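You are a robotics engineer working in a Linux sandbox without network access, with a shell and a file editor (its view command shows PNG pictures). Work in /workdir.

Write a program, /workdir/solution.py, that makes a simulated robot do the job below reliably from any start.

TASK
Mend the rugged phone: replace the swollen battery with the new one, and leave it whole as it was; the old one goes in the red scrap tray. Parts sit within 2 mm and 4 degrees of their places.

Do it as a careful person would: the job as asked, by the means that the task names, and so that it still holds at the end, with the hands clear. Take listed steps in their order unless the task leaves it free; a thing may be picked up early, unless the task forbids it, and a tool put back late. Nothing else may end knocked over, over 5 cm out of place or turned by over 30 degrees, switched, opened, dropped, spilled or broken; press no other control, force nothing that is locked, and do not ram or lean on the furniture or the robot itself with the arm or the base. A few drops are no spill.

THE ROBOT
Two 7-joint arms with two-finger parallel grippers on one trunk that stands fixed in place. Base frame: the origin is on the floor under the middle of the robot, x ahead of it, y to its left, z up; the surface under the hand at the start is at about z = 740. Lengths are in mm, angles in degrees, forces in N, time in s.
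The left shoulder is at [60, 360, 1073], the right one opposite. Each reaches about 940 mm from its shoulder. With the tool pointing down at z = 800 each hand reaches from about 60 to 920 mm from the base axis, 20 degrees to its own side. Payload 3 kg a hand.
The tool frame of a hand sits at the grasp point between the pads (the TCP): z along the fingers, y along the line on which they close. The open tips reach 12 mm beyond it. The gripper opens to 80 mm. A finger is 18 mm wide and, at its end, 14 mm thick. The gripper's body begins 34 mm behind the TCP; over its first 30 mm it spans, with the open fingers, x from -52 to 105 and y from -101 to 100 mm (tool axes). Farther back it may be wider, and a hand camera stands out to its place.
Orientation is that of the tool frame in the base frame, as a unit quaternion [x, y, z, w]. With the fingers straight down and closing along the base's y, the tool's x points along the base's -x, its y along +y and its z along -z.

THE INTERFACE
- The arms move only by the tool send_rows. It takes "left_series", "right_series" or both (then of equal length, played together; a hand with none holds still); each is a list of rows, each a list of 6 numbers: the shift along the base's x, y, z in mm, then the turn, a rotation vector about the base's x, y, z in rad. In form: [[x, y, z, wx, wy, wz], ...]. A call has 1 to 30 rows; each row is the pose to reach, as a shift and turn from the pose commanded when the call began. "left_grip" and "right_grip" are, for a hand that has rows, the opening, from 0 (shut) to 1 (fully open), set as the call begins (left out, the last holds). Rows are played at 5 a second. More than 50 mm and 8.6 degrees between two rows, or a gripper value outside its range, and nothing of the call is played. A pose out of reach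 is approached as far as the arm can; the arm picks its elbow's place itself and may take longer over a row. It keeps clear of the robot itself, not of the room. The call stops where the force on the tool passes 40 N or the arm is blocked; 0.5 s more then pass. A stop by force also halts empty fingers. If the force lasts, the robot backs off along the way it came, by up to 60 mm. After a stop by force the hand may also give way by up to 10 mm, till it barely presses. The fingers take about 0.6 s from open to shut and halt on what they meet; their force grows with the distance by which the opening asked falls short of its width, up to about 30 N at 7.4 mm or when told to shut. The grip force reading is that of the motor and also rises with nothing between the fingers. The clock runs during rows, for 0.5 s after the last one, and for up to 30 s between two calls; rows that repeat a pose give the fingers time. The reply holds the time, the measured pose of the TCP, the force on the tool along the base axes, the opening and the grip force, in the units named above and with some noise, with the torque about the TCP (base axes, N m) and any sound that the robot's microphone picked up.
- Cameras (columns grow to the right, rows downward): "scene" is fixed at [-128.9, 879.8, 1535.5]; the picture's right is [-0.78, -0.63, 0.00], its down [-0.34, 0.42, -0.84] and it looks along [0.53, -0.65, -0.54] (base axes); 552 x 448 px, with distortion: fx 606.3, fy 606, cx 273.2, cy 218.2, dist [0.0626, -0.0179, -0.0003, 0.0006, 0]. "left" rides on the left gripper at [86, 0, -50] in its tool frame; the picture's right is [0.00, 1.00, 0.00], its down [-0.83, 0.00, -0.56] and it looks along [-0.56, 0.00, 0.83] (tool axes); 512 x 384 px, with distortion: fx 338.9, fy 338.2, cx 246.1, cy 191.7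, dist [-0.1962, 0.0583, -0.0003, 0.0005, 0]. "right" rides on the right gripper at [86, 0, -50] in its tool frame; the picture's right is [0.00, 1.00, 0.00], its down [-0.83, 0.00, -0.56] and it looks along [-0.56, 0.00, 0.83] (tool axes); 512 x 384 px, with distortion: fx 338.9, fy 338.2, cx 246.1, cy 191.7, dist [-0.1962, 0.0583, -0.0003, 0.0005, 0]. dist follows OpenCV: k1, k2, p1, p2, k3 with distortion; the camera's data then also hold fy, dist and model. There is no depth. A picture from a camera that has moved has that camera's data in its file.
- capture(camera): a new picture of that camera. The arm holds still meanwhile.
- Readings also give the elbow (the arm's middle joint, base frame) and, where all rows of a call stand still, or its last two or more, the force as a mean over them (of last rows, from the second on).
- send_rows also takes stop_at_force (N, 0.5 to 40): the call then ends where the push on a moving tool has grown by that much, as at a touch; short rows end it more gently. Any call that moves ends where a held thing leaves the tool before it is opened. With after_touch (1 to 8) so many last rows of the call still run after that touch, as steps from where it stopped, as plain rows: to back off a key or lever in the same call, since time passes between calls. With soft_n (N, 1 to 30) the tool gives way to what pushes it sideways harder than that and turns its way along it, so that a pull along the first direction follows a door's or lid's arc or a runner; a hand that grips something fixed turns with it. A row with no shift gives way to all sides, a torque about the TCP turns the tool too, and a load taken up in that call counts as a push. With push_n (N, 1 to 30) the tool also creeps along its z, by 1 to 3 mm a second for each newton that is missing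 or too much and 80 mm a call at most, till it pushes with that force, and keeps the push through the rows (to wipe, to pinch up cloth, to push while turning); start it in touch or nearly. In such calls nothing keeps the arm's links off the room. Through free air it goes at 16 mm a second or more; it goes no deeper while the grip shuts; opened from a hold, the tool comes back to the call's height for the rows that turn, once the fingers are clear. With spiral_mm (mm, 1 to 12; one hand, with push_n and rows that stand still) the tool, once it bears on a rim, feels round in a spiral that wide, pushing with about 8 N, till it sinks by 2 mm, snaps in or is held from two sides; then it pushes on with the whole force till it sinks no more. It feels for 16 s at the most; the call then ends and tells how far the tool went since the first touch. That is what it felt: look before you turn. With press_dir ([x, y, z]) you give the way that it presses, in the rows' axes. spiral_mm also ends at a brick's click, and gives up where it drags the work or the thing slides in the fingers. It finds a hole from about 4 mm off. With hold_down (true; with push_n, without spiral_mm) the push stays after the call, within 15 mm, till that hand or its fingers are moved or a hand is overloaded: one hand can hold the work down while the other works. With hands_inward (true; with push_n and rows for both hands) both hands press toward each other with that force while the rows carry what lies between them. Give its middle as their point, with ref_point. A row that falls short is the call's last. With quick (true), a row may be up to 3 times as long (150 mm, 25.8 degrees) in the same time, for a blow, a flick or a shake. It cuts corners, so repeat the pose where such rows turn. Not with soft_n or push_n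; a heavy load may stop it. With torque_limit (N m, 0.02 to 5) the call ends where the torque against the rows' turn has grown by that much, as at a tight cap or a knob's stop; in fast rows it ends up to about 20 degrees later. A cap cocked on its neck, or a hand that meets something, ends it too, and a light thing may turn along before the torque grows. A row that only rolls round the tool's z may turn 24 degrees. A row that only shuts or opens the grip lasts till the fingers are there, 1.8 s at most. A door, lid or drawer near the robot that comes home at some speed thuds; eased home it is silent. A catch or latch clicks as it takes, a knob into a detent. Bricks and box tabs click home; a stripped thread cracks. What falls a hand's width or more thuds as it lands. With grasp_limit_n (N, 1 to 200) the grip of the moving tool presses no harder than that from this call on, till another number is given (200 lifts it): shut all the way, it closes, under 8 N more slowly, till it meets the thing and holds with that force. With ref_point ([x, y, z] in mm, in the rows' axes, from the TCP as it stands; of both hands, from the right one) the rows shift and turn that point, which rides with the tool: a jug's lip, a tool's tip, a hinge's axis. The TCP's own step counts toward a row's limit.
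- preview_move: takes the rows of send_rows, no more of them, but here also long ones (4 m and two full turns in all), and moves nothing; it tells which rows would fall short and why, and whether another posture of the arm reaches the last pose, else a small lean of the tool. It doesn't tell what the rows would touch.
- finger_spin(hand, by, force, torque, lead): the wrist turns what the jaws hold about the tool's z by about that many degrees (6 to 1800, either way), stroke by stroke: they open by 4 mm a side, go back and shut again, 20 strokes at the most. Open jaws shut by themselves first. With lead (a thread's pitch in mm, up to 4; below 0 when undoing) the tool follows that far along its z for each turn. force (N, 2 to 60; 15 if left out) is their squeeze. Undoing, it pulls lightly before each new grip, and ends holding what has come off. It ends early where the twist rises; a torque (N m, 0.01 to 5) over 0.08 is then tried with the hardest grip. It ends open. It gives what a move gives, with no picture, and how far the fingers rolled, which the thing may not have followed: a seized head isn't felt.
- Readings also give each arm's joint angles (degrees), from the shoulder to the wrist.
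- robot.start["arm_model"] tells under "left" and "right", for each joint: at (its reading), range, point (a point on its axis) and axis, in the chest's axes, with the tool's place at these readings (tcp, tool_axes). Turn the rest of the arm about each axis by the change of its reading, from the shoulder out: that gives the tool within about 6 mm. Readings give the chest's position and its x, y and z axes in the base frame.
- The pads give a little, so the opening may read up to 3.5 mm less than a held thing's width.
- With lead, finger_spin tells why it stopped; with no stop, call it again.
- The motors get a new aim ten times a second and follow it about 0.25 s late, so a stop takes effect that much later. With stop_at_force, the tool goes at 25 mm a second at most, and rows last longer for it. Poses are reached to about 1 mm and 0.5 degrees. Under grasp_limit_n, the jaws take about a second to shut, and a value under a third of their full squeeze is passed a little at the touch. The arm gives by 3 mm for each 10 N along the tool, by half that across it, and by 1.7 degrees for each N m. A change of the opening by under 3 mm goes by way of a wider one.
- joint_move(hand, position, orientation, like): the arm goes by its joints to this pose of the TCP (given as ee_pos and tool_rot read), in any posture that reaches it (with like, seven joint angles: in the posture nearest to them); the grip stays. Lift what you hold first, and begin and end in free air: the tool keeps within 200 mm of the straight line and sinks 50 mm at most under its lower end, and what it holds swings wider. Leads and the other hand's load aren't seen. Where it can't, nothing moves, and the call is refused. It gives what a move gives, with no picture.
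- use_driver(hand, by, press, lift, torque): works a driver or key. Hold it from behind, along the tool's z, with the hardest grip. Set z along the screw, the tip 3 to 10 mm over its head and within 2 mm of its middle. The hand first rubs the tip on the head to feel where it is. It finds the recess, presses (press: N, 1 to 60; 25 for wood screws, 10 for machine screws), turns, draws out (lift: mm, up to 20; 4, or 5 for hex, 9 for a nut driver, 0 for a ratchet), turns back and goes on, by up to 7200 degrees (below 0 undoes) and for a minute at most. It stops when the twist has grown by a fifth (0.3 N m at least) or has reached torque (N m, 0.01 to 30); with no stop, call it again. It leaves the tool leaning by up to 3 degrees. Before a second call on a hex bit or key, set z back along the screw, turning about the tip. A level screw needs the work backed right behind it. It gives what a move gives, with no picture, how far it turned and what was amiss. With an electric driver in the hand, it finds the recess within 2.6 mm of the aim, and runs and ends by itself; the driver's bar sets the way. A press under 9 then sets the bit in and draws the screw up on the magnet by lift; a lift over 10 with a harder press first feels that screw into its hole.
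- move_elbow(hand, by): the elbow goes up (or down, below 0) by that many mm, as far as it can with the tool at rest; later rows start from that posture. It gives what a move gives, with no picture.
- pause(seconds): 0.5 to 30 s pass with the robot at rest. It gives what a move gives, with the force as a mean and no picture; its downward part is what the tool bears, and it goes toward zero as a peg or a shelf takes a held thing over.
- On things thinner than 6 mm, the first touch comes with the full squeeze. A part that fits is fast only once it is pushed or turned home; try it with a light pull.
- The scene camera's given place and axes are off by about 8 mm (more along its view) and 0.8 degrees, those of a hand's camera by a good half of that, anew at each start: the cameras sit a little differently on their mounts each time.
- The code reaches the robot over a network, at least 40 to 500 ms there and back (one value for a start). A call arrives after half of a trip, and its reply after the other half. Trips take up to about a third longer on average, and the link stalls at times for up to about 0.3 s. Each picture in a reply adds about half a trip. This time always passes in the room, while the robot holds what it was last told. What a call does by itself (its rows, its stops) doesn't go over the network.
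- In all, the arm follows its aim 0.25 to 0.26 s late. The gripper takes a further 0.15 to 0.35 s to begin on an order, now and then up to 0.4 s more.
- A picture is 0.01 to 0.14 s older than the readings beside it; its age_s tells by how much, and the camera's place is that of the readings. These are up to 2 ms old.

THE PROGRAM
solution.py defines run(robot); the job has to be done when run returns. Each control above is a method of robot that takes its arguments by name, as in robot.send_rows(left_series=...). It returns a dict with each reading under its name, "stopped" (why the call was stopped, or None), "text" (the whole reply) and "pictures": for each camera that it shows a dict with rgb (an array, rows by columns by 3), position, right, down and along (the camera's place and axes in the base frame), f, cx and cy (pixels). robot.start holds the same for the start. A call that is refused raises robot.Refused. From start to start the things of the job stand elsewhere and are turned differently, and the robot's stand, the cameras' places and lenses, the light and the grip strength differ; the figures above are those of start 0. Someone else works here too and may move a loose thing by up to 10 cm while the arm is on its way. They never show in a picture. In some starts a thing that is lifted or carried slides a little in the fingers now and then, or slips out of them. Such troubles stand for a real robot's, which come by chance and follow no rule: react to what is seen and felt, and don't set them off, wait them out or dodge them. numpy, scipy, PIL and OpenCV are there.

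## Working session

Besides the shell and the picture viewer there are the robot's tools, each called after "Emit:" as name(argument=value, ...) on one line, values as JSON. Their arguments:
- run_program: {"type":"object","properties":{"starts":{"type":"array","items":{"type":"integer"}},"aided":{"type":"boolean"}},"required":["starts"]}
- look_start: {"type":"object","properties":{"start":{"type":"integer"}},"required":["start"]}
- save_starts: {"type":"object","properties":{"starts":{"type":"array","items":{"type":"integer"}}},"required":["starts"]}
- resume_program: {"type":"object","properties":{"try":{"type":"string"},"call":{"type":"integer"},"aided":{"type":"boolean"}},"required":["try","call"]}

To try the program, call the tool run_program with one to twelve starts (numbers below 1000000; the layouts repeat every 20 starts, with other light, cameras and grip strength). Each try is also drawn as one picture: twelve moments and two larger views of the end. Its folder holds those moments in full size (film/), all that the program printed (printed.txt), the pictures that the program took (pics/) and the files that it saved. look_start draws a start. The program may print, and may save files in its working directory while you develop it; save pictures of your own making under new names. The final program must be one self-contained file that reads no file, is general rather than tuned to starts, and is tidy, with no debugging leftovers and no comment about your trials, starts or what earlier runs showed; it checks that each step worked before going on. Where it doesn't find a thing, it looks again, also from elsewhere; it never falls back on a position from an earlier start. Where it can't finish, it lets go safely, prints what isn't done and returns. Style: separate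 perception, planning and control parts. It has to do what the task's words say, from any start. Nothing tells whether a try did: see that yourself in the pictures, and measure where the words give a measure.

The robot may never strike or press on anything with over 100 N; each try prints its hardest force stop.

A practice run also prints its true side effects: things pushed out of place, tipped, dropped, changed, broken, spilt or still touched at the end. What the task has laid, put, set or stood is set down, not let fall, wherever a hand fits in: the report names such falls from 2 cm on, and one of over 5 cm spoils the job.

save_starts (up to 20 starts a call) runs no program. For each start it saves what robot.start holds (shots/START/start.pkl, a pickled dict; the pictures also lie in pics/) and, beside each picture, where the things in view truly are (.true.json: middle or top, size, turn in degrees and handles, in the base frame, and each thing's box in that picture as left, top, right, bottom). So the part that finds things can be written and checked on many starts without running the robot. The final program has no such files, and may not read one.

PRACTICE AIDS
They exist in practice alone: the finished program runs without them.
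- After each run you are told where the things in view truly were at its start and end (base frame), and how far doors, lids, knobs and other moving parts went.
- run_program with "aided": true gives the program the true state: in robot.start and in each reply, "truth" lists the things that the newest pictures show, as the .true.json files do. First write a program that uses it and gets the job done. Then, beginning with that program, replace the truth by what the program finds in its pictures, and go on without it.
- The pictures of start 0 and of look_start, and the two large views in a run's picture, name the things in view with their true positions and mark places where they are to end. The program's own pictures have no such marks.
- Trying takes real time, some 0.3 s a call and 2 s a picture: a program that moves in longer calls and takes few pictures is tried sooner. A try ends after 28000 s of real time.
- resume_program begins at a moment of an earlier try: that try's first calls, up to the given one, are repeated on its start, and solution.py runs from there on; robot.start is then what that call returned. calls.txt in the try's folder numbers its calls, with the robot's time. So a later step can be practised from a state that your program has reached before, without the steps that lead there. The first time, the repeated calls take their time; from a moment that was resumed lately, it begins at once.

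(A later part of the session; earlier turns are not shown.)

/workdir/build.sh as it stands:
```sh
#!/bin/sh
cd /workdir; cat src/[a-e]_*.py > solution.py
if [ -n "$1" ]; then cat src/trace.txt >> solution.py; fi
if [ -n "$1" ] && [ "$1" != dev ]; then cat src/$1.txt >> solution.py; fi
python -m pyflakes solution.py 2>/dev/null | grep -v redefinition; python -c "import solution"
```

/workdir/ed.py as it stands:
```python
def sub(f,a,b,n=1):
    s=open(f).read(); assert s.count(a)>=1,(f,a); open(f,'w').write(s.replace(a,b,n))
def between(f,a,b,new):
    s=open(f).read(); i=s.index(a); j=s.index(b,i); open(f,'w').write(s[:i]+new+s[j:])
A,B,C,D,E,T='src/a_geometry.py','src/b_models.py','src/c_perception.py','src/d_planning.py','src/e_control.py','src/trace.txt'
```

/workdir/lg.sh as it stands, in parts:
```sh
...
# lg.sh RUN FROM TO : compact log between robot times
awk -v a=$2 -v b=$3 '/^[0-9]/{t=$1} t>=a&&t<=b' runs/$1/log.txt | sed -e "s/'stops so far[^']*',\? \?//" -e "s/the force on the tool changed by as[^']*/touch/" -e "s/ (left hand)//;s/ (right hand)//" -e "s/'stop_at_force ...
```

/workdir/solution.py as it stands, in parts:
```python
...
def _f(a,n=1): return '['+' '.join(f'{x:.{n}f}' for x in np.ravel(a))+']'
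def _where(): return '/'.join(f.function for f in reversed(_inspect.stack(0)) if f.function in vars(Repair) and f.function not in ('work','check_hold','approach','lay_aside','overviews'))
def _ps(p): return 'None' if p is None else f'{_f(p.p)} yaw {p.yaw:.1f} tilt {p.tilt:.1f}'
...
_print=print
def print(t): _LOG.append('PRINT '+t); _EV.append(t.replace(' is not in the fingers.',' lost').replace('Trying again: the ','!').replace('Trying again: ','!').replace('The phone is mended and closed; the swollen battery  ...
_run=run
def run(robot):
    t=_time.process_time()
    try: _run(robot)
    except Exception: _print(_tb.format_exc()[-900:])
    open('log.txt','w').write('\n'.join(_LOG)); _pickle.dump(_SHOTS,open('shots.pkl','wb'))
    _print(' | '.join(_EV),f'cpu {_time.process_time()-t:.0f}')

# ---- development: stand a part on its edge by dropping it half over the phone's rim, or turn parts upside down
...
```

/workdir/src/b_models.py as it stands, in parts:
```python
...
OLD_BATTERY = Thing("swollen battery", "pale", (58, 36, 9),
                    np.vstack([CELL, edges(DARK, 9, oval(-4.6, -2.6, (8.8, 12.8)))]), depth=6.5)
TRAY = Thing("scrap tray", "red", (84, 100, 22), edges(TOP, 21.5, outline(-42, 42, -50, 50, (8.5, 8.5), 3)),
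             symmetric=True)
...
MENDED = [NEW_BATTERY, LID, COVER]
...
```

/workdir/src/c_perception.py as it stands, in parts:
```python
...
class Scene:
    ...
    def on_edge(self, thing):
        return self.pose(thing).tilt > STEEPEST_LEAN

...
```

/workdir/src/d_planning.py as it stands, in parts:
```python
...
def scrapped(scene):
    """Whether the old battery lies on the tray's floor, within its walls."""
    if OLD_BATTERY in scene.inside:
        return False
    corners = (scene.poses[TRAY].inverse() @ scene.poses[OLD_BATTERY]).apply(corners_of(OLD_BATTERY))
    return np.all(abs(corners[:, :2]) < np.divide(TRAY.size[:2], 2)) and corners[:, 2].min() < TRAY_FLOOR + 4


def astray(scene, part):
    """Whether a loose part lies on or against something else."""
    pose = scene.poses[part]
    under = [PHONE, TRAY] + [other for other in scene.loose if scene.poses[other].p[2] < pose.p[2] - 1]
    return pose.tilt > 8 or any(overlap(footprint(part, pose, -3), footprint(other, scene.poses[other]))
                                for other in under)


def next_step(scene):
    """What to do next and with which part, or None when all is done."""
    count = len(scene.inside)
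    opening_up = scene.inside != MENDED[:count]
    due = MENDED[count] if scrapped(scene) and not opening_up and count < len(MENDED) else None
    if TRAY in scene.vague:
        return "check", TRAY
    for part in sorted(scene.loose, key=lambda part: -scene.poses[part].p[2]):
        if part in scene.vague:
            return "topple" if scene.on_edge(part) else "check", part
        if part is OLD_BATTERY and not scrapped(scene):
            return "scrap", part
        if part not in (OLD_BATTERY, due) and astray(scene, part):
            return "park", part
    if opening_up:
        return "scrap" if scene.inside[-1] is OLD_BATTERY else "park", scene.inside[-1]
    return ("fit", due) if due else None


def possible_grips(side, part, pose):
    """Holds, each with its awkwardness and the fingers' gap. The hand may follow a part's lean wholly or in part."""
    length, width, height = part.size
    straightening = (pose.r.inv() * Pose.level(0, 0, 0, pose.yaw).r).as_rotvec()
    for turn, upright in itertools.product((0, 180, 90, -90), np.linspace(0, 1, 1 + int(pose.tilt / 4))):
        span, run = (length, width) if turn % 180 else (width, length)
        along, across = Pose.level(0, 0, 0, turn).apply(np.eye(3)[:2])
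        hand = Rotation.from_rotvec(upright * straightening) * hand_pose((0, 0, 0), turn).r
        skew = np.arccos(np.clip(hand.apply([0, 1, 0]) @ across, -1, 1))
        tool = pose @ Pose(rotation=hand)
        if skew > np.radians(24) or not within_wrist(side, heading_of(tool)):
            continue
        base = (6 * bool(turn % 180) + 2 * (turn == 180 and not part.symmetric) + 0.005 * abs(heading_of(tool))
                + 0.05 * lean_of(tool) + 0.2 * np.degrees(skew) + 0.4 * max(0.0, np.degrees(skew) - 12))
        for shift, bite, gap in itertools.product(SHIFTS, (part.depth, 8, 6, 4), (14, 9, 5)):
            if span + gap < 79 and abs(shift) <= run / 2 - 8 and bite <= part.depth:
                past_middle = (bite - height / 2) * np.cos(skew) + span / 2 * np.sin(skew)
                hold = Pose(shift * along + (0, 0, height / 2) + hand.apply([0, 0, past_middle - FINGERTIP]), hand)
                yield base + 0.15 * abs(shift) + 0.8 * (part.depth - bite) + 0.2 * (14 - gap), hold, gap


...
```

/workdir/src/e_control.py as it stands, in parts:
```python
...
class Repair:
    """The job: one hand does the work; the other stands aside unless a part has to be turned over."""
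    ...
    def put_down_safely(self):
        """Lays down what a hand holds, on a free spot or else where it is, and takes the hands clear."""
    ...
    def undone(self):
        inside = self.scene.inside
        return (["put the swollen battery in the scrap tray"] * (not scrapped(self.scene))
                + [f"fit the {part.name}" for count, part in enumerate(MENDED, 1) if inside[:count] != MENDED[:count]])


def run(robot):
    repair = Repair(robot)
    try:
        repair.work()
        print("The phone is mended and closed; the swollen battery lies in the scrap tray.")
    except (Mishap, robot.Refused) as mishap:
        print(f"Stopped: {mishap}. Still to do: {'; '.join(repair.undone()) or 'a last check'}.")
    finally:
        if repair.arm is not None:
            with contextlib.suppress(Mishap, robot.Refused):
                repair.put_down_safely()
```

Emit:
run_program(starts=[103,108,104,116], aided=true)

```text
start 103: the program ran to its end; ended at 509 s after 276 calls; force stops 0; side effects: none; picture: runs/038_start103/film.png
truly, at the start (base frame, mm): new battery middle [453.0, 95.0, 762.0], turned -90.0 degrees; phone back cover middle [517.0, -25.0, 771.0], turned -90.0 degrees; scrap red top [451.0, -160.0, 753.0], turned -90.0 degrees; red scrap tray middle [451.0, -160.0, 760.0], turned -90.0 degrees; rugged phone leaflet middle [796.0, 75.0, 873.0], turned -87.0 degrees; rugged phone middle [533.0, -25.0, 766.0], turned -90.0 degrees; red staff t-shirt middle [452.0, 481.0, 782.0]; phone repair board middle [523.0, -25.0, 750.0], turned -90.0 degrees
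truly, at the end (base frame, mm): new battery middle [516.0, -25.0, 769.0], turned -90.0 degrees; inner seal lid middle [517.0, -25.0, 770.0], turned -90.0 degrees; phone back cover middle [517.0, -25.0, 771.0], turned -90.0 degrees; swollen battery middle [451.0, -160.0, 758.0], turned -90.0 degrees; scrap red top [451.0, -160.0, 753.0], turned -90.0 degrees
FLIP new battery #29 | slid new  [-2.8 2.3 0.0] | !flipped on purpose. | slid new  [-3.6 2.5 -0.0] | !back cover didn't go home. | OK cpu 87

start 108: the program ran to its end; ended at 484 s after 257 calls; force stops 0; side effects: none; picture: runs/038_start108/film.png
truly, at the start (base frame, mm): new battery middle [403.0, 45.0, 762.0], turned -90.0 degrees; phone back cover middle [467.0, -75.0, 771.0], turned -90.0 degrees; scrap red top [401.0, -210.0, 753.0], turned -90.0 degrees; red scrap tray middle [401.0, -210.0, 760.0], turned -90.0 degrees; rugged phone leaflet middle [758.0, -19.0, 873.0], turned -97.0 degrees; rugged phone middle [483.0, -75.0, 766.0], turned -90.0 degrees; phone repair board middle [473.0, -75.0, 750.0], turned -90.0 degrees; red staff t-shirt middle [402.0, 431.0, 782.0]
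truly, at the end (base frame, mm): inner seal lid middle [467.0, -75.0, 770.0], turned -90.0 degrees; phone back cover middle [467.0, -75.0, 771.0], turned -90.0 degrees; swollen battery middle [402.0, -210.0, 758.0], turned -89.0 degrees; scrap red top [401.0, -210.0, 753.0], turned -90.0 degrees
FLIP back cover #12 | slid back [-0.2 -3.2 -0.0] | slid back ? | !flipped on purpose. | !swollen battery lost | spiral | OK cpu 109

start 104: the program ran to its end; ended at 479 s after 244 calls; force stops 0; side effects: none; picture: runs/038_start104/film.png
truly, at the start (base frame, mm): new battery middle [403.0, 95.0, 762.0], turned -90.0 degrees; phone back cover middle [467.0, -25.0, 771.0], turned -90.0 degrees; scrap red top [401.0, -160.0, 753.0], turned -90.0 degrees; rugged phone middle [483.0, -25.0, 766.0], turned -90.0 degrees; phone repair board middle [473.0, -25.0, 750.0], turned -90.0 degrees; red staff t-shirt middle [402.0, 481.0, 782.0]; red scrap tray middle [401.0, -160.0, 760.0], turned -90.0 degrees; rugged phone leaflet middle [812.0, -63.0, 873.0], turned -96.0 degrees
truly, at the end (base frame, mm): new battery middle [467.0, -26.0, 769.0], turned -90.0 degrees; inner seal lid middle [467.0, -26.0, 770.0], turned -90.0 degrees; phone back cover middle [467.0, -26.0, 771.0], turned -90.0 degrees; swollen battery middle [402.0, -161.0, 758.0], turned -89.0 degrees; scrap red top [401.0, -160.0, 753.0], turned -90.0 degrees
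FLIP new battery #29 | slid new  [4.8 -11.4 -0.1] | !flipped on purpose. | slid new  [5.6 -11.3 -0.5] | spiral | OK cpu 94

start 116: the program ran to its end; ended at 382 s after 216 calls; force stops 0; side effects: none; picture: runs/038_start116/film.png
truly, at the start (base frame, mm): new battery middle [453.0, 245.0, 762.0], turned -90.0 degrees; phone back cover middle [517.0, 125.0, 771.0], turned -90.0 degrees; scrap red top [451.0, -10.0, 753.0], turned -90.0 degrees; red staff t-shirt middle [452.0, 631.0, 782.0]; red scrap tray middle [451.0, -10.0, 760.0], turned -90.0 degrees; rugged phone middle [533.0, 125.0, 766.0], turned -90.0 degrees; phone repair board middle [523.0, 125.0, 750.0], turned -90.0 degrees; rugged phone leaflet middle [825.0, 89.0, 873.0], turned -88.0 degrees
truly, at the end (base frame, mm): phone back cover middle [517.0, 125.0, 771.0], turned -90.0 degrees; swollen battery middle [452.0, -10.0, 758.0], turned -89.0 degrees; scrap red top [451.0, -10.0, 753.0], turned -90.0 degrees; red staff t-shirt middle [452.0, 631.0, 782.0]
FLIP back cover #12 | slid back ? | !flipped on purpose. | slid back [-2.6 1.1 0.0] | OK cpu 78
```

```bash
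cd /workdir && grep -B22 -A26 "didn't go home" runs/038_start103/log.txt | sed -e "s/'stops so far[^']*',\? \?//" -e "s/the force on the tool changed by as[^']*/touch/" -e "s/ (left hand)//;s/ (right hand)//" -e "s/'stop_at_force'/saf/" | cut -c1-175
```

```text
400.8 fit/pick  d=[4.0 -0.8 -52.2] -> [586.2 -125.1 786.8] [0.2 -0.1 0.1] F[0.2 0.5 -1.0] w=71.7 c=1 
   PIC 56 fit/pick c=1
   confirm back cover [586.8 -124.8 749.0] yaw 0.0 tilt 0.0 q=0.98
403.0 fit/pick/reach_down {saf: 4} d=[0.4 0.2 -19.1] -> [586.0 -124.9 767.5] [-0.2 -0.2 0.0] F[0.6 -0.7 -0.3] w=71.7 c=1 
403.9 fit/pick/reach_down {saf: 4} d=[0.5 0.1 -2.8] -> [587.0 -124.5 764.5] [0.1 -0.0 0.1] F[0.0 -0.6 0.0] w=71.7 c=1 
406.0 fit/pick  d=[0.0 0.0 0.0] -> [587.1 -124.7 764.5] [0.1 0.0 0.0] F[-0.0 -0.1 -0.0] w=57.1 c=1 
407.9 fit/pick/lift  d=[0.0 0.0 38.1] -> [587.0 -125.3 802.6] [0.0 0.3 0.0] F[-1.0 0.3 -0.3] w=57.1 c=1 
   PIC 57 fit/pick/lift c=1
   hold back cover change [-0.3 -0.1 0.2 0.0 0.0 0.1] part [586.3 -125.2 787.2] yaw 0.0 tilt 0.4 q=0.93
414.2 fit/carry {saf: 4} d=[-70.1 100.2 -0.3] -> [517.1 -24.2 802.0] [0.2 -0.1 -0.0] F[0.0 0.1 0.0] w=57.1 c=1 
   PIC 58 fit/carry c=1
   hold back cover change [-0.0 -0.0 0.0 -0.0 0.0 0.0] part [516.6 -24.4 786.5] yaw 0.1 tilt 0.2 q=0.95
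416.1 fit/insert  d=[-1.7 -0.9 -11.8] -> [514.5 -25.9 790.8] [0.1 -0.1 -0.0] F[0.5 -0.3 0.0] w=57.1 c=1 
   PIC 59 fit/insert c=1
   hold back cover change [-0.0 0.0 0.0 -0.0 0.0 0.0] part [513.7 -25.8 775.5] yaw 0.1 tilt 0.2 q=0.96
418.1 fit/insert {saf: 3} d=[1.7 0.6 -4.6] -> [516.5 -25.2 786.2] [-0.3 -0.2 0.0] F[0.0 -0.7 -0.9] w=57.1 c=1 
419.5 fit/insert {saf: 3} d=[0.3 0.1 -1.5] -> [517.2 -25.1 784.1] [-0.1 0.3 -0.0] F[0.0 -0.4 0.5] w=57.1 c=1 
421.1 fit/insert {saf: 2} d=[0.0 0.0 -8.9] -> [517.0 -25.1 780.0] [0.0 0.3 0.0] F[-0.1 -0.8 -0.6] w=57.1 c=2 ['heard: snap', 'stopped in row 5: touch']
423.6 fit/press_home {'push_n': 16, 'soft_n': 1} d=[0.0 0.0 0.0] -> [517.4 -24.9 779.7] [0.2 0.0 -0.1] F[-0.8 -0.6 14.6] w=57.1 c=2 
425.1 fit/press_home {'push_n': 2, 'soft_n': 1} d=[0.0 0.0 0.0] -> [516.8 -25.4 779.6] [0.1 0.0 -0.1] F[1.5 0.8 4.8] w=57.1 c=2 
427.0 fit/release  d=[0.0 0.0 1.0] -> [516.0 -25.8 778.8] [0.1 0.1 -0.2] F[0.1 -0.0 0.1] w=66.2 c=1 ['heard: pop']
428.4 fit/release  d=[0.0 -0.1 25.0] -> [516.0 -25.7 803.7] [0.1 0.1 -0.2] F[0.3 0.5 -1.0] w=66.2 c=1 
PRINT Trying again: the back cover didn't go home.
429.9 put_down_safely/stand_aside  d=[0.1 -0.1 60.0] -> [515.7 -25.8 863.7] [0.1 0.1 -0.2] F[-0.1 -0.1 0.3] w=66.2 c=1 
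431.2 put_down_safely/stand_aside  d=[0.0 0.0 76.3] -> [515.4 -26.5 940.0] [0.1 0.0 -0.2] F[-0.5 -0.7 0.5] w=66.2 c=1 
436.5 survey  d=[-67.9 430.7 -30.6] -> [482.1 -25.5 1098.2] [-0.6 20.0 -0.3] F[-0.3 0.1 0.4] w=79.9 c=1 
   PIC 60 survey c=1
   survey scrap tray [453.7 -160.0 749.0] yaw -0.0 tilt 0.0; back cover [518.3 -25.0 764.7] yaw -0.3 tilt 4.8; swollen battery [450.8 -159.7 753.0] yaw -0.3 tilt 0.0
STEP ('check', 'back cover')
440.1 inspect  d=[31.2 0.5 -243.5] -> [514.2 -24.3 856.4] [0.6 0.1 0.0] F[-0.5 -0.1 0.1] w=79.9 c=1 
   PIC 61 inspect c=1
   examine back cover [516.2 -25.4 764.0] yaw -0.2 tilt 0.0 q=0.89
STEP ('fit', 'back cover')
442.2 fit/inspect  d=[2.1 -0.9 -2.4] -> [516.2 -25.5 853.5] [-0.2 -0.2 -0.1] F[-0.9 -0.7 -0.3] w=79.9 c=1 
   PIC 62 fit/inspect c=1
   examine phone None q=0.00
445.7 fit/inspect/survey  d=[0.0 0.0 5.5] -> [515.5 -26.1 858.7] [-0.2 -0.3 -0.1] F[0.7 0.2 0.1] w=79.9 c=1 
448.1 fit/inspect/survey  d=[-33.8 0.0 240.6] -> [481.4 -26.7 1099.8] [-0.0 19.9 -0.1] F[0.5 -0.3 -0.5] w=79.9 c=1 
   PIC 63 fit/inspect/survey c=1
   survey phone [517.3 -26.5 764.0] yaw 1.3 tilt 0.0
453.4 fit/inspect  d=[35.9 0.2 -245.8] -> [516.8 -25.9 853.2] [0.0 0.3 1.1] F[-0.1 0.4 0.4] w=79.9 c=1 
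   PIC 64 fit/inspect c=1
   examine phone None q=0.00
457.2 fit/inspect  d=[-0.2 34.4 0.8] -> [517.1 9.1 854.5] [-0.2 -0.3 1.6] F[-0.6 0.2 0.4] w=79.9 c=1 
   PIC 65 fit/inspect c=1
   examine phone [516.1 -24.6 764.0] yaw -0.5 tilt 0.0 q=0.67
461.4 fit/pick/inspect  d=[-5.9 -34.5 -0.5] -> [512.0 -25.1 854.0] [0.1 0.1 -0.6] F[-0.2 -0.1 0.2] w=79.9 c=1 
   PIC 66 fit/pick/inspect c=1
   examine back cover [516.1 -25.5 764.0] yaw -0.2 tilt 0.0 q=0.89
```

```bash
cd /workdir && echo seatings $(cat runs/0[2-3]*/log.txt | grep -c "fit/release"); grep -H "fit/\(release\|press_home\|inspect\).*pop" runs/0[1-3]*/log.txt | cut -c1-190; echo; cat runs/03[04]*/log.txt | grep "press_home {'push_n': 2" | sed 's/.*F\[\(.*\)\] w=\([0-9.]*\).*/\1 \2/' | python -c "
import sys,numpy as np
a=np.loadtxt(sys.stdin); print(len(a)); print(np.percentile(np.c_[np.hypot(a[:,0],a[:,1]),a[:,2]],[5,50,90,100],axis=0))"; grep -h "sits" runs/03[04]*/log.txt | awk '{print $2,$3}' | sort | uniq -c; grep -h "spiral" runs/03[04]*/log.txt | sed 's/.* w=\([0-9]*\).*/\1/' | sort | uniq -c
```

```text
seatings 516
runs/038_start103/log.txt:427.0 fit/release  d=[0.0 0.0 1.0] -> [516.0 -25.8 778.8] [0.1 0.1 -0.2] F[0.1 -0.0 0.1] w=66.2 c=1 ['heard: pop']

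69
[[0.2        1.6       ]
 [1.92353841 3.8       ]
 [2.56124969 4.52      ]
 [3.12409987 4.7       ]]
     23 back cover
     23 new battery
     23 seal lid
      3 34
      6 35
     11 45
      2 57
```

```bash
cd /workdir && python - <<'EOF'
from ed import *
between(D,'''def next_step(scene):''','''def possible_grips(''','''def next_step(scene):
    """What to do next and with which part, or None when all is done."""
    if TRAY in scene.vague:
        return "check", TRAY
    for part in sorted(scene.loose, key=lambda part: -scene.poses[part].p[2]):
        if part in scene.vague:
            return "topple" if scene.on_edge(part) else "check", part
        if part is OLD_BATTERY and not scrapped(scene):
            return "scrap", part
        if part is not OLD_BATTERY and astray(scene, part):
            return "park", part
    count = len(scene.inside)
    if scene.inside != MENDED[:count]:
        return "scrap" if scene.inside[-1] is OLD_BATTERY else "park", scene.inside[-1]
    return ("fit", MENDED[count]) if count < len(MENDED) else None


''')
sub(E,'''    except (Mishap, robot.Refused) as mishap:
        print(f"Stopped: {mishap}. Still to do: {'; '.join(repair.undone()) or 'a last check'}.")
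    finally:
        if repair.arm is not None:
            with contextlib.suppress(Mishap, robot.Refused):
                repair.put_down_safely()''','''    except Exception as trouble:
        print(f"Stopped: {trouble}. Still to do: {'; '.join(repair.undone()) or 'a last check'}.")
    if repair.arm is not None:
        with contextlib.suppress(Mishap, robot.Refused):
            repair.put_down_safely()''')
s=open(T).read()
s=s.replace('''_run=run
''','''_run=run
_work=Repair.work
def _w(self):
    try: _work(self)
    except Mishap: raise
    except Exception: _print(_tb.format_exc()[-900:]); raise
Repair.work=_w
''').replace("'work','check_hold'","'work','_w','check_hold'")
s+='''_topple=Repair.topple
def _t(self,part): _EV.append(f'TOPPLE {part.name} #{len(_SHOTS)}'); _topple(self,part)
Repair.topple=_t
'''
open(T,'w').write(s)
EOF
./build.sh dev
```

```text
(no output)
```

Emit:
run_program(starts=[212,213,214,215,216,217,218,219,220,221,222,223])

```text
start 212: the program ran to its end; ended at 277 s after 165 calls; force stops 0; side effects: none; picture: runs/039_start212/film.png
truly, at the start (base frame, mm): new battery middle [403.0, 245.0, 762.0], turned -90.0 degrees; phone back cover middle [467.0, 125.0, 771.0], turned -90.0 degrees; scrap red top [401.0, -10.0, 753.0], turned -90.0 degrees; red scrap tray middle [401.0, -10.0, 760.0], turned -90.0 degrees; red staff t-shirt middle [402.0, 631.0, 782.0]; rugged phone middle [483.0, 125.0, 766.0], turned -90.0 degrees; phone repair board middle [473.0, 125.0, 750.0], turned -90.0 degrees; rugged phone leaflet middle [773.0, 280.0, 873.0], turned -86.0 degrees
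truly, at the end (base frame, mm): phone back cover middle [467.0, 126.0, 771.0], turned -90.0 degrees; swollen battery middle [401.0, -8.0, 758.0], turned -90.0 degrees; scrap red top [401.0, -10.0, 753.0], turned -90.0 degrees; red staff t-shirt middle [402.0, 631.0, 782.0]
OK cpu 24

start 213: the program ran to its end; ended at 270 s after 165 calls; force stops 0; side effects: none; picture: runs/039_start213/film.png
truly, at the start (base frame, mm): new battery middle [453.0, 195.0, 762.0], turned -90.0 degrees; phone back cover middle [517.0, 75.0, 771.0], turned -90.0 degrees; scrap red top [451.0, -60.0, 753.0], turned -90.0 degrees; red staff t-shirt middle [452.0, 581.0, 782.0]; red scrap tray middle [451.0, -60.0, 760.0], turned -90.0 degrees; rugged phone leaflet middle [824.0, 175.0, 873.0], turned -77.0 degrees; rugged phone middle [533.0, 75.0, 766.0], turned -90.0 degrees; phone repair board middle [523.0, 75.0, 750.0], turned -90.0 degrees
truly, at the end (base frame, mm): phone back cover middle [516.0, 76.0, 771.0], turned -89.0 degrees; swollen battery middle [451.0, -59.0, 758.0], turned -90.0 degrees; scrap red top [451.0, -60.0, 753.0], turned -90.0 degrees; red staff t-shirt middle [452.0, 581.0, 782.0]
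OK cpu 25

start 214: the program ran to its end; ended at 278 s after 165 calls; force stops 0; side effects: none; picture: runs/039_start214/film.png
truly, at the start (base frame, mm): new battery middle [453.0, 95.0, 762.0], turned -90.0 degrees; phone back cover middle [517.0, -25.0, 771.0], turned -90.0 degrees; scrap red top [528.0, -120.0, 753.0], turned -171.0 degrees; red scrap tray middle [528.0, -120.0, 760.0], turned -171.0 degrees; rugged phone middle [533.0, -25.0, 766.0], turned -90.0 degrees; rugged phone leaflet middle [840.0, 62.0, 873.0], turned -81.0 degrees; phone repair board middle [523.0, -25.0, 750.0], turned -90.0 degrees; red staff t-shirt middle [452.0, 481.0, 782.0]
truly, at the end (base frame, mm): phone back cover middle [517.0, -25.0, 771.0], turned -90.0 degrees; swollen battery middle [528.0, -119.0, 758.0], turned 9.0 degrees; scrap red top [528.0, -120.0, 753.0], turned -171.0 degrees; red staff t-shirt middle [452.0, 481.0, 782.0]
OK cpu 57

start 215: the program ran to its end; ended at 246 s after 165 calls; force stops 0; side effects: none; picture: runs/039_start215/film.png
truly, at the start (base frame, mm): new battery middle [403.0, 145.0, 762.0], turned -90.0 degrees; phone back cover middle [467.0, 25.0, 771.0], turned -90.0 degrees; rugged phone leaflet middle [794.0, -32.0, 873.0], turned -88.0 degrees; rugged phone middle [483.0, 25.0, 766.0], turned -90.0 degrees; phone repair board middle [473.0, 25.0, 750.0], turned -90.0 degrees; red scrap tray middle [401.0, -110.0, 760.0], turned -90.0 degrees
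truly, at the end (base frame, mm): phone back cover middle [467.0, 25.0, 771.0], turned -90.0 degrees; swollen battery middle [401.0, -111.0, 758.0], turned -90.0 degrees; scrap red top [401.0, -110.0, 753.0], turned -90.0 degrees; red staff t-shirt middle [402.0, 531.0, 782.0]
OK cpu 22

start 216: the program ran to its end; ended at 323 s after 169 calls; force stops 0; side effects: none; picture: runs/039_start216/film.png
truly, at the start (base frame, mm): new battery middle [453.0, 245.0, 762.0], turned -90.0 degrees; phone back cover middle [517.0, 125.0, 771.0], turned -90.0 degrees; scrap red top [451.0, -10.0, 753.0], turned -90.0 degrees; red scrap tray middle [451.0, -10.0, 760.0], turned -90.0 degrees; rugged phone middle [533.0, 125.0, 766.0], turned -90.0 degrees; phone repair board middle [523.0, 125.0, 750.0], turned -90.0 degrees; red staff t-shirt middle [452.0, 631.0, 782.0]
truly, at the end (base frame, mm): phone back cover middle [515.0, 125.0, 771.0], turned -90.0 degrees; swollen battery middle [452.0, -11.0, 758.0], turned -90.0 degrees; scrap red top [450.0, -10.0, 753.0], turned -90.0 degrees; red staff t-shirt middle [452.0, 631.0, 782.0]
spiral | OK cpu 24

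start 217: the program ran to its end; ended at 274 s after 172 calls; force stops 0; side effects: none; picture: runs/039_start217/film.png
truly, at the start (base frame, mm): new battery middle [403.0, 145.0, 762.0], turned -90.0 degrees; phone back cover middle [467.0, 25.0, 771.0], turned -90.0 degrees; scrap red top [401.0, -110.0, 753.0], turned -90.0 degrees; red scrap tray middle [401.0, -110.0, 760.0], turned -90.0 degrees; rugged phone leaflet middle [748.0, 141.0, 873.0], turned -93.0 degrees; rugged phone middle [483.0, 25.0, 766.0], turned -90.0 degrees; red staff t-shirt middle [402.0, 531.0, 782.0]; phone repair board middle [473.0, 25.0, 750.0], turned -90.0 degrees
truly, at the end (base frame, mm): phone back cover middle [467.0, 26.0, 771.0], turned -90.0 degrees; swollen battery middle [400.0, -110.0, 758.0], turned -89.0 degrees; scrap red top [401.0, -110.0, 753.0], turned -90.0 degrees; red staff t-shirt middle [402.0, 531.0, 782.0]
spiral | OK cpu 24

start 218: the program ran to its end; ended at 277 s after 170 calls; force stops 0; side effects: none; picture: runs/039_start218/film.png
truly, at the start (base frame, mm): new battery middle [403.0, 195.0, 762.0], turned -90.0 degrees; phone back cover middle [467.0, 75.0, 771.0], turned -90.0 degrees; scrap red top [401.0, -60.0, 753.0], turned -90.0 degrees; red staff t-shirt middle [402.0, 581.0, 782.0]; red scrap tray middle [401.0, -60.0, 760.0], turned -90.0 degrees; rugged phone middle [483.0, 75.0, 766.0], turned -90.0 degrees; rugged phone leaflet middle [772.0, 192.0, 873.0], turned -91.0 degrees; phone repair board middle [473.0, 75.0, 750.0], turned -90.0 degrees
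truly, at the end (base frame, mm): phone back cover middle [465.0, 76.0, 771.0], turned -90.0 degrees; swollen battery middle [400.0, -59.0, 758.0], turned -90.0 degrees; scrap red top [400.0, -60.0, 753.0], turned -90.0 degrees; red staff t-shirt middle [402.0, 581.0, 782.0]
spiral | slid back [-0.3 -2.7 -0.0] | OK cpu 30

start 219: the program ran to its end; ended at 282 s after 168 calls; force stops 0; side effects: none; picture: runs/039_start219/film.png
truly, at the start (base frame, mm): new battery middle [403.0, 145.0, 762.0], turned -90.0 degrees; phone back cover middle [467.0, 25.0, 771.0], turned -90.0 degrees; scrap red top [401.0, -110.0, 753.0], turned -90.0 degrees; red scrap tray middle [401.0, -110.0, 760.0], turned -90.0 degrees; rugged phone middle [483.0, 25.0, 766.0], turned -90.0 degrees; phone repair board middle [473.0, 25.0, 750.0], turned -90.0 degrees; rugged phone leaflet middle [778.0, 49.0, 873.0], turned -98.0 degrees; red staff t-shirt middle [402.0, 531.0, 782.0]
truly, at the end (base frame, mm): phone back cover middle [467.0, 27.0, 771.0], turned -90.0 degrees; swollen battery middle [401.0, -107.0, 758.0], turned -90.0 degrees; scrap red top [401.0, -109.0, 753.0], turned -90.0 degrees; red staff t-shirt middle [402.0, 531.0, 782.0]
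spiral | OK cpu 34

start 220: the program ran to its end; ended at 234 s after 165 calls; force stops 0; side effects: none; picture: runs/039_start220/film.png
truly, at the start (base frame, mm): new battery middle [403.0, 195.0, 762.0], turned -90.0 degrees; phone back cover middle [467.0, 75.0, 771.0], turned -90.0 degrees; scrap red top [401.0, -60.0, 753.0], turned -90.0 degrees; red scrap tray middle [401.0, -60.0, 760.0], turned -90.0 degrees; rugged phone middle [483.0, 75.0, 766.0], turned -90.0 degrees; phone repair board middle [473.0, 75.0, 750.0], turned -90.0 degrees; red staff t-shirt middle [402.0, 581.0, 782.0]; rugged phone leaflet middle [794.0, 96.0, 873.0], turned -97.0 degrees
truly, at the end (base frame, mm): phone back cover middle [467.0, 77.0, 771.0], turned -90.0 degrees; swollen battery middle [401.0, -59.0, 758.0], turned -90.0 degrees; scrap red top [401.0, -59.0, 753.0], turned -90.0 degrees; red staff t-shirt middle [402.0, 581.0, 782.0]
OK cpu 22

start 221: the program ran to its end; ended at 331 s after 170 calls; force stops 0; side effects: none; picture: runs/039_start221/film.png
truly, at the start (base frame, mm): new battery middle [403.0, 45.0, 762.0], turned -90.0 degrees; phone back cover middle [467.0, -75.0, 771.0], turned -90.0 degrees; scrap red top [401.0, -210.0, 753.0], turned -90.0 degrees; red scrap tray middle [401.0, -210.0, 760.0], turned -90.0 degrees; rugged phone middle [483.0, -75.0, 766.0], turned -90.0 degrees; rugged phone leaflet middle [773.0, -88.0, 873.0], turned -97.0 degrees; phone repair board middle [473.0, -75.0, 750.0], turned -90.0 degrees; red staff t-shirt middle [402.0, 431.0, 782.0]
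truly, at the end (base frame, mm): phone back cover middle [467.0, -75.0, 771.0], turned -89.0 degrees; swollen battery middle [401.0, -209.0, 758.0], turned -90.0 degrees; scrap red top [401.0, -210.0, 753.0], turned -90.0 degrees; red staff t-shirt middle [402.0, 431.0, 782.0]
spiral | OK cpu 30

start 222: the program ran to its end; ended at 289 s after 186 calls; force stops 0; side effects: none; picture: runs/039_start222/film.png
truly, at the start (base frame, mm): new battery middle [453.0, 245.0, 762.0], turned -90.0 degrees; phone back cover middle [517.0, 125.0, 771.0], turned -90.0 degrees; scrap red top [451.0, -10.0, 753.0], turned -90.0 degrees; red scrap tray middle [451.0, -10.0, 760.0], turned -90.0 degrees; red staff t-shirt middle [452.0, 631.0, 782.0]; rugged phone middle [533.0, 125.0, 766.0], turned -90.0 degrees; phone repair board middle [523.0, 125.0, 750.0], turned -90.0 degrees; rugged phone leaflet middle [796.0, 225.0, 873.0], turned -89.0 degrees
truly, at the end (base frame, mm): phone back cover middle [516.0, 126.0, 771.0], turned -90.0 degrees; swollen battery middle [451.0, -10.0, 758.0], turned -90.0 degrees; scrap red top [451.0, -10.0, 753.0], turned -90.0 degrees; red staff t-shirt middle [452.0, 631.0, 782.0]
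!swollen battery lost | OK cpu 26

start 223: the program ran to its end; ended at 258 s after 165 calls; force stops 0; side effects: none; picture: runs/039_start223/film.png
truly, at the start (base frame, mm): new battery middle [453.0, 95.0, 762.0], turned -90.0 degrees; phone back cover middle [517.0, -25.0, 771.0], turned -90.0 degrees; scrap red top [451.0, -160.0, 753.0], turned -90.0 degrees; red scrap tray middle [451.0, -160.0, 760.0], turned -90.0 degrees; rugged phone leaflet middle [796.0, 74.0, 873.0], turned -87.0 degrees; rugged phone middle [533.0, -25.0, 766.0], turned -90.0 degrees; phone repair board middle [523.0, -25.0, 750.0], turned -90.0 degrees
truly, at the end (base frame, mm): phone back cover middle [517.0, -26.0, 771.0], turned -90.0 degrees; swollen battery middle [451.0, -160.0, 758.0], turned -91.0 degrees; scrap red top [451.0, -160.0, 753.0], turned -90.0 degrees; red staff t-shirt middle [452.0, 481.0, 782.0]
OK cpu 20
```

```bash
cd /workdir && sed -i 's/^SEED=0; RATE=0.06/SEED=7; RATE=0.08/' src/inject.txt && ./build.sh inject
```

```text
(no output)
```

Emit:
run_program(starts=[120,123,126,129,134,137,121,132], aided=true)

```text
start 120: the program ran to its end; ended at 668 s after 312 calls; force stops 0; side effects: none; picture: runs/040_start120/film.png
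truly, at the start (base frame, mm): new battery middle [403.0, 195.0, 762.0], turned -90.0 degrees; phone back cover middle [467.0, 75.0, 771.0], turned -90.0 degrees; scrap red top [401.0, -60.0, 753.0], turned -90.0 degrees; rugged phone middle [483.0, 75.0, 766.0], turned -90.0 degrees; rugged phone leaflet middle [794.0, 95.0, 873.0], turned -97.0 degrees; red staff t-shirt middle [402.0, 581.0, 782.0]; phone repair board middle [473.0, 75.0, 750.0], turned -90.0 degrees; red scrap tray middle [401.0, -60.0, 760.0], turned -90.0 degrees
truly, at the end (base frame, mm): phone back cover middle [466.0, 75.0, 771.0], turned -90.0 degrees; swollen battery middle [400.0, -63.0, 758.0], turned -91.0 degrees; scrap red top [400.0, -62.0, 753.0], turned -91.0 degrees; red staff t-shirt middle [402.0, 581.0, 782.0]
DROP seal #16 | !seal lid lost | DROP seal #21 | !seal lid lost | slid seal ? | slid seal [-0.7 3.9 0.4] | DROP swol #32 | !swollen battery lost | DROP swol #38 | !swollen battery lost | DROP new  #56 | !new battery lost | slid seal [-0.0 -3.1 -0.0] | spiral | spiral | OK cpu 165

start 123: the program ran to its end; ended at 698 s after 365 calls; force stops 0; side effects: none; picture: runs/040_start123/film.png
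truly, at the start (base frame, mm): new battery middle [453.0, 95.0, 762.0], turned -90.0 degrees; phone back cover middle [517.0, -25.0, 771.0], turned -90.0 degrees; scrap red top [451.0, -160.0, 753.0], turned -90.0 degrees; rugged phone leaflet middle [796.0, 74.0, 873.0], turned -87.0 degrees; red scrap tray middle [451.0, -160.0, 760.0], turned -90.0 degrees; red staff t-shirt middle [452.0, 481.0, 782.0]; rugged phone middle [533.0, -25.0, 766.0], turned -90.0 degrees; phone repair board middle [523.0, -25.0, 750.0], turned -90.0 degrees
truly, at the end (base frame, mm): phone back cover middle [517.0, -20.0, 771.0], turned -90.0 degrees; swollen battery middle [451.0, -155.0, 758.0], turned -90.0 degrees; scrap red top [451.0, -155.0, 753.0], turned -90.0 degrees; red staff t-shirt middle [452.0, 481.0, 782.0]
DROP new  #31 | !new battery lost | DROP new  #46 | !new battery lost | DROP seal #65 | !seal lid lost | DROP back #83 | !back cover lost | shove back [35 -0 0] #86 | DROP back #91 | !back cover lost | OK cpu 149

start 126: the program ran to its end; ended at 767 s after 353 calls; force stops 0; side effects: none; picture: runs/040_start126/film.png
truly, at the start (base frame, mm): new battery middle [503.0, 195.0, 762.0], turned -90.0 degrees; phone back cover middle [567.0, 75.0, 771.0], turned -90.0 degrees; scrap red top [557.0, -24.0, 753.0], turned 100.0 degrees; rugged phone middle [583.0, 75.0, 766.0], turned -90.0 degrees; phone repair board middle [573.0, 75.0, 750.0], turned -90.0 degrees; red scrap tray middle [557.0, -24.0, 760.0], turned 100.0 degrees; red staff t-shirt middle [502.0, 581.0, 782.0]; rugged phone leaflet middle [905.0, 54.0, 873.0], turned -87.0 degrees
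truly, at the end (base frame, mm): phone back cover middle [567.0, 76.0, 771.0], turned -90.0 degrees; swollen battery middle [593.0, -39.0, 758.0], turned -90.0 degrees; scrap red top [591.0, -40.0, 753.0], turned 90.0 degrees; red staff t-shirt middle [502.0, 581.0, 782.0]
DROP back #12 | !back cover lost | shove back None #15 | !fingers met something beside the back cover. | shove back None #18 | !fingers met something beside the back cover. | shove back None #21 | !fingers met something beside the back cover. | shove back None #24 | DROP seal #32 | !seal lid lost | DROP seal #37 | !seal lid lost | DROP swol #44 | !swollen battery lost | spiral | shove seal [-20 -1 0] #57 | shove seal [-20 -1 0] #58 | shove seal [-20 -2 0] #59 | unconfirmed back #74 | DROP back #79 | !back cover lost | shove back [65 -0 0] #85 | OK cpu 240

start 129: the program ran to its end; ended at 524 s after 266 calls; force stops 0; side effects: none; picture: runs/040_start129/film.png
truly, at the start (base frame, mm): new battery middle [453.0, 245.0, 762.0], turned -90.0 degrees; phone back cover middle [517.0, 125.0, 771.0], turned -90.0 degrees; scrap red top [580.0, 228.0, 753.0], turned -8.0 degrees; red staff t-shirt middle [452.0, 631.0, 782.0]; rugged phone middle [533.0, 125.0, 766.0], turned -90.0 degrees; rugged phone leaflet middle [848.0, 173.0, 873.0], turned -94.0 degrees; phone repair board middle [523.0, 125.0, 750.0], turned -90.0 degrees; red scrap tray middle [580.0, 228.0, 760.0], turned -8.0 degrees
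truly, at the end (base frame, mm): phone back cover middle [517.0, 125.0, 771.0], turned -90.0 degrees; swollen battery middle [575.0, 221.0, 758.0], turned 178.0 degrees; scrap red top [580.0, 228.0, 753.0], turned -8.0 degrees; red staff t-shirt middle [452.0, 631.0, 782.0]
DROP back #12 | !back cover lost | DROP seal #18 | !seal lid lost | !swollen battery lost | DROP swol #34 | !swollen battery lost | DROP swol #40 | !swollen battery lost | slid seal [-0.2 -2.3 0.0] | DROP back #60 | !back cover lost | slid back ? | OK cpu 109

start 134: the program ran to its end; ended at 415 s after 230 calls; force stops 0; side effects: none; picture: runs/040_start134/film.png
truly, at the start (base frame, mm): new battery middle [453.0, 95.0, 762.0], turned -90.0 degrees; phone back cover middle [517.0, -25.0, 771.0], turned -90.0 degrees; scrap red top [528.0, -120.0, 753.0], turned -171.0 degrees; red scrap tray middle [528.0, -120.0, 760.0], turned -171.0 degrees; rugged phone middle [533.0, -25.0, 766.0], turned -90.0 degrees; rugged phone leaflet middle [840.0, 62.0, 873.0], turned -81.0 degrees; phone repair board middle [523.0, -25.0, 750.0], turned -90.0 degrees; red staff t-shirt middle [452.0, 481.0, 782.0]
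truly, at the end (base frame, mm): phone back cover middle [516.0, -25.0, 771.0], turned -90.0 degrees; swollen battery middle [528.0, -121.0, 758.0], turned 9.0 degrees; scrap red top [528.0, -120.0, 753.0], turned -171.0 degrees; red staff t-shirt middle [452.0, 481.0, 782.0]
DROP seal #17 | !seal lid lost | DROP seal #22 | !seal lid lost | spiral | DROP back #51 | !back cover lost | OK cpu 78

start 137: the program ran to its end; ended at 584 s after 305 calls; force stops 0; side effects: none; picture: runs/040_start137/film.png
truly, at the start (base frame, mm): new battery middle [403.0, 145.0, 762.0], turned -90.0 degrees; phone back cover middle [467.0, 25.0, 771.0], turned -90.0 degrees; scrap red top [401.0, -110.0, 753.0], turned -90.0 degrees; rugged phone middle [483.0, 25.0, 766.0], turned -90.0 degrees; rugged phone leaflet middle [748.0, 141.0, 873.0], turned -93.0 degrees; red scrap tray middle [401.0, -110.0, 760.0], turned -90.0 degrees; phone repair board middle [473.0, 25.0, 750.0], turned -90.0 degrees
truly, at the end (base frame, mm): phone back cover middle [467.0, 27.0, 771.0], turned -90.0 degrees; swollen battery middle [401.0, -107.0, 758.0], turned -90.0 degrees; scrap red top [401.0, -109.0, 753.0], turned -90.0 degrees
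DROP swol #23 | !swollen battery lost | DROP new  #41 | !new battery lost | DROP new  #46 | !new battery lost | shove new  None #48 | DROP seal #64 | !seal lid lost | OK cpu 89

start 121: the program ran to its end; ended at 732 s after 314 calls; force stops 0; side effects: none; picture: runs/040_start121/film.png
truly, at the start (base frame, mm): new battery middle [403.0, 45.0, 762.0], turned -90.0 degrees; phone back cover middle [467.0, -75.0, 771.0], turned -90.0 degrees; scrap red top [401.0, -210.0, 753.0], turned -90.0 degrees; red scrap tray middle [401.0, -210.0, 760.0], turned -90.0 degrees; rugged phone middle [483.0, -75.0, 766.0], turned -90.0 degrees; red staff t-shirt middle [402.0, 431.0, 782.0]; phone repair board middle [473.0, -75.0, 750.0], turned -90.0 degrees; rugged phone leaflet middle [773.0, -88.0, 873.0], turned -97.0 degrees
truly, at the end (base frame, mm): new battery middle [467.0, -76.0, 769.0], turned -90.0 degrees; phone back cover middle [467.0, -75.0, 771.0], turned -89.0 degrees; swollen battery middle [403.0, -209.0, 758.0], turned 90.0 degrees; scrap red top [401.0, -210.0, 753.0], turned -90.0 degrees; red staff t-shirt middle [402.0, 431.0, 782.0]
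DROP seal #17 | !seal lid lost | DROP swol #23 | !swollen battery lost | DROP swol #35 | !swollen battery lost | DROP new  #54 | !new battery lost | slid new  [-0.4 -2.4 0.0] | spiral | DROP seal #69 | !seal lid lost | OK cpu 290

start 132: the program ran to its end; ended at 392 s after 201 calls; force stops 0; side effects: none; picture: runs/040_start132/film.png
truly, at the start (base frame, mm): new battery middle [403.0, 245.0, 762.0], turned -90.0 degrees; phone back cover middle [467.0, 125.0, 771.0], turned -90.0 degrees; scrap red top [401.0, -10.0, 753.0], turned -90.0 degrees; red scrap tray middle [401.0, -10.0, 760.0], turned -90.0 degrees; red staff t-shirt middle [402.0, 631.0, 782.0]; rugged phone middle [483.0, 125.0, 766.0], turned -90.0 degrees; phone repair board middle [473.0, 125.0, 750.0], turned -90.0 degrees; rugged phone leaflet middle [773.0, 280.0, 873.0], turned -86.0 degrees
truly, at the end (base frame, mm): phone back cover middle [467.0, 125.0, 771.0], turned -90.0 degrees; swollen battery middle [402.0, -12.0, 758.0], turned -90.0 degrees; scrap red top [401.0, -10.0, 753.0], turned -90.0 degrees; red staff t-shirt middle [402.0, 631.0, 782.0]
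DROP back #12 | !back cover lost | DROP swol #23 | !swollen battery lost | DROP swol #29 | !swollen battery lost | shove back [65 -2 0] #46 | OK cpu 47
```

```bash
cd /workdir && cat build.sh && ./build.sh && wc -l solution.py src/* && python -m pyflakes solution.py; awk 'length>120' solution.py | wc -l
```

```text
#!/bin/sh
cd /workdir; cat src/[a-e]_*.py > solution.py
if [ -n "$1" ]; then cat src/trace.txt >> solution.py; fi
if [ -n "$1" ] && [ "$1" != dev ]; then cat src/$1.txt >> solution.py; fi
python -m pyflakes solution.py 2>/dev/null | grep -v redefinition; python -c "import solution"
  1660 solution.py
    86 src/a_geometry.py
   163 src/b_models.py
   564 src/c_perception.py
   266 src/d_planning.py
   581 src/e_control.py
    19 src/edge.txt
    18 src/inject.txt
    70 src/trace.txt
  3427 total
0
python3.13: No module named pyflakes
```

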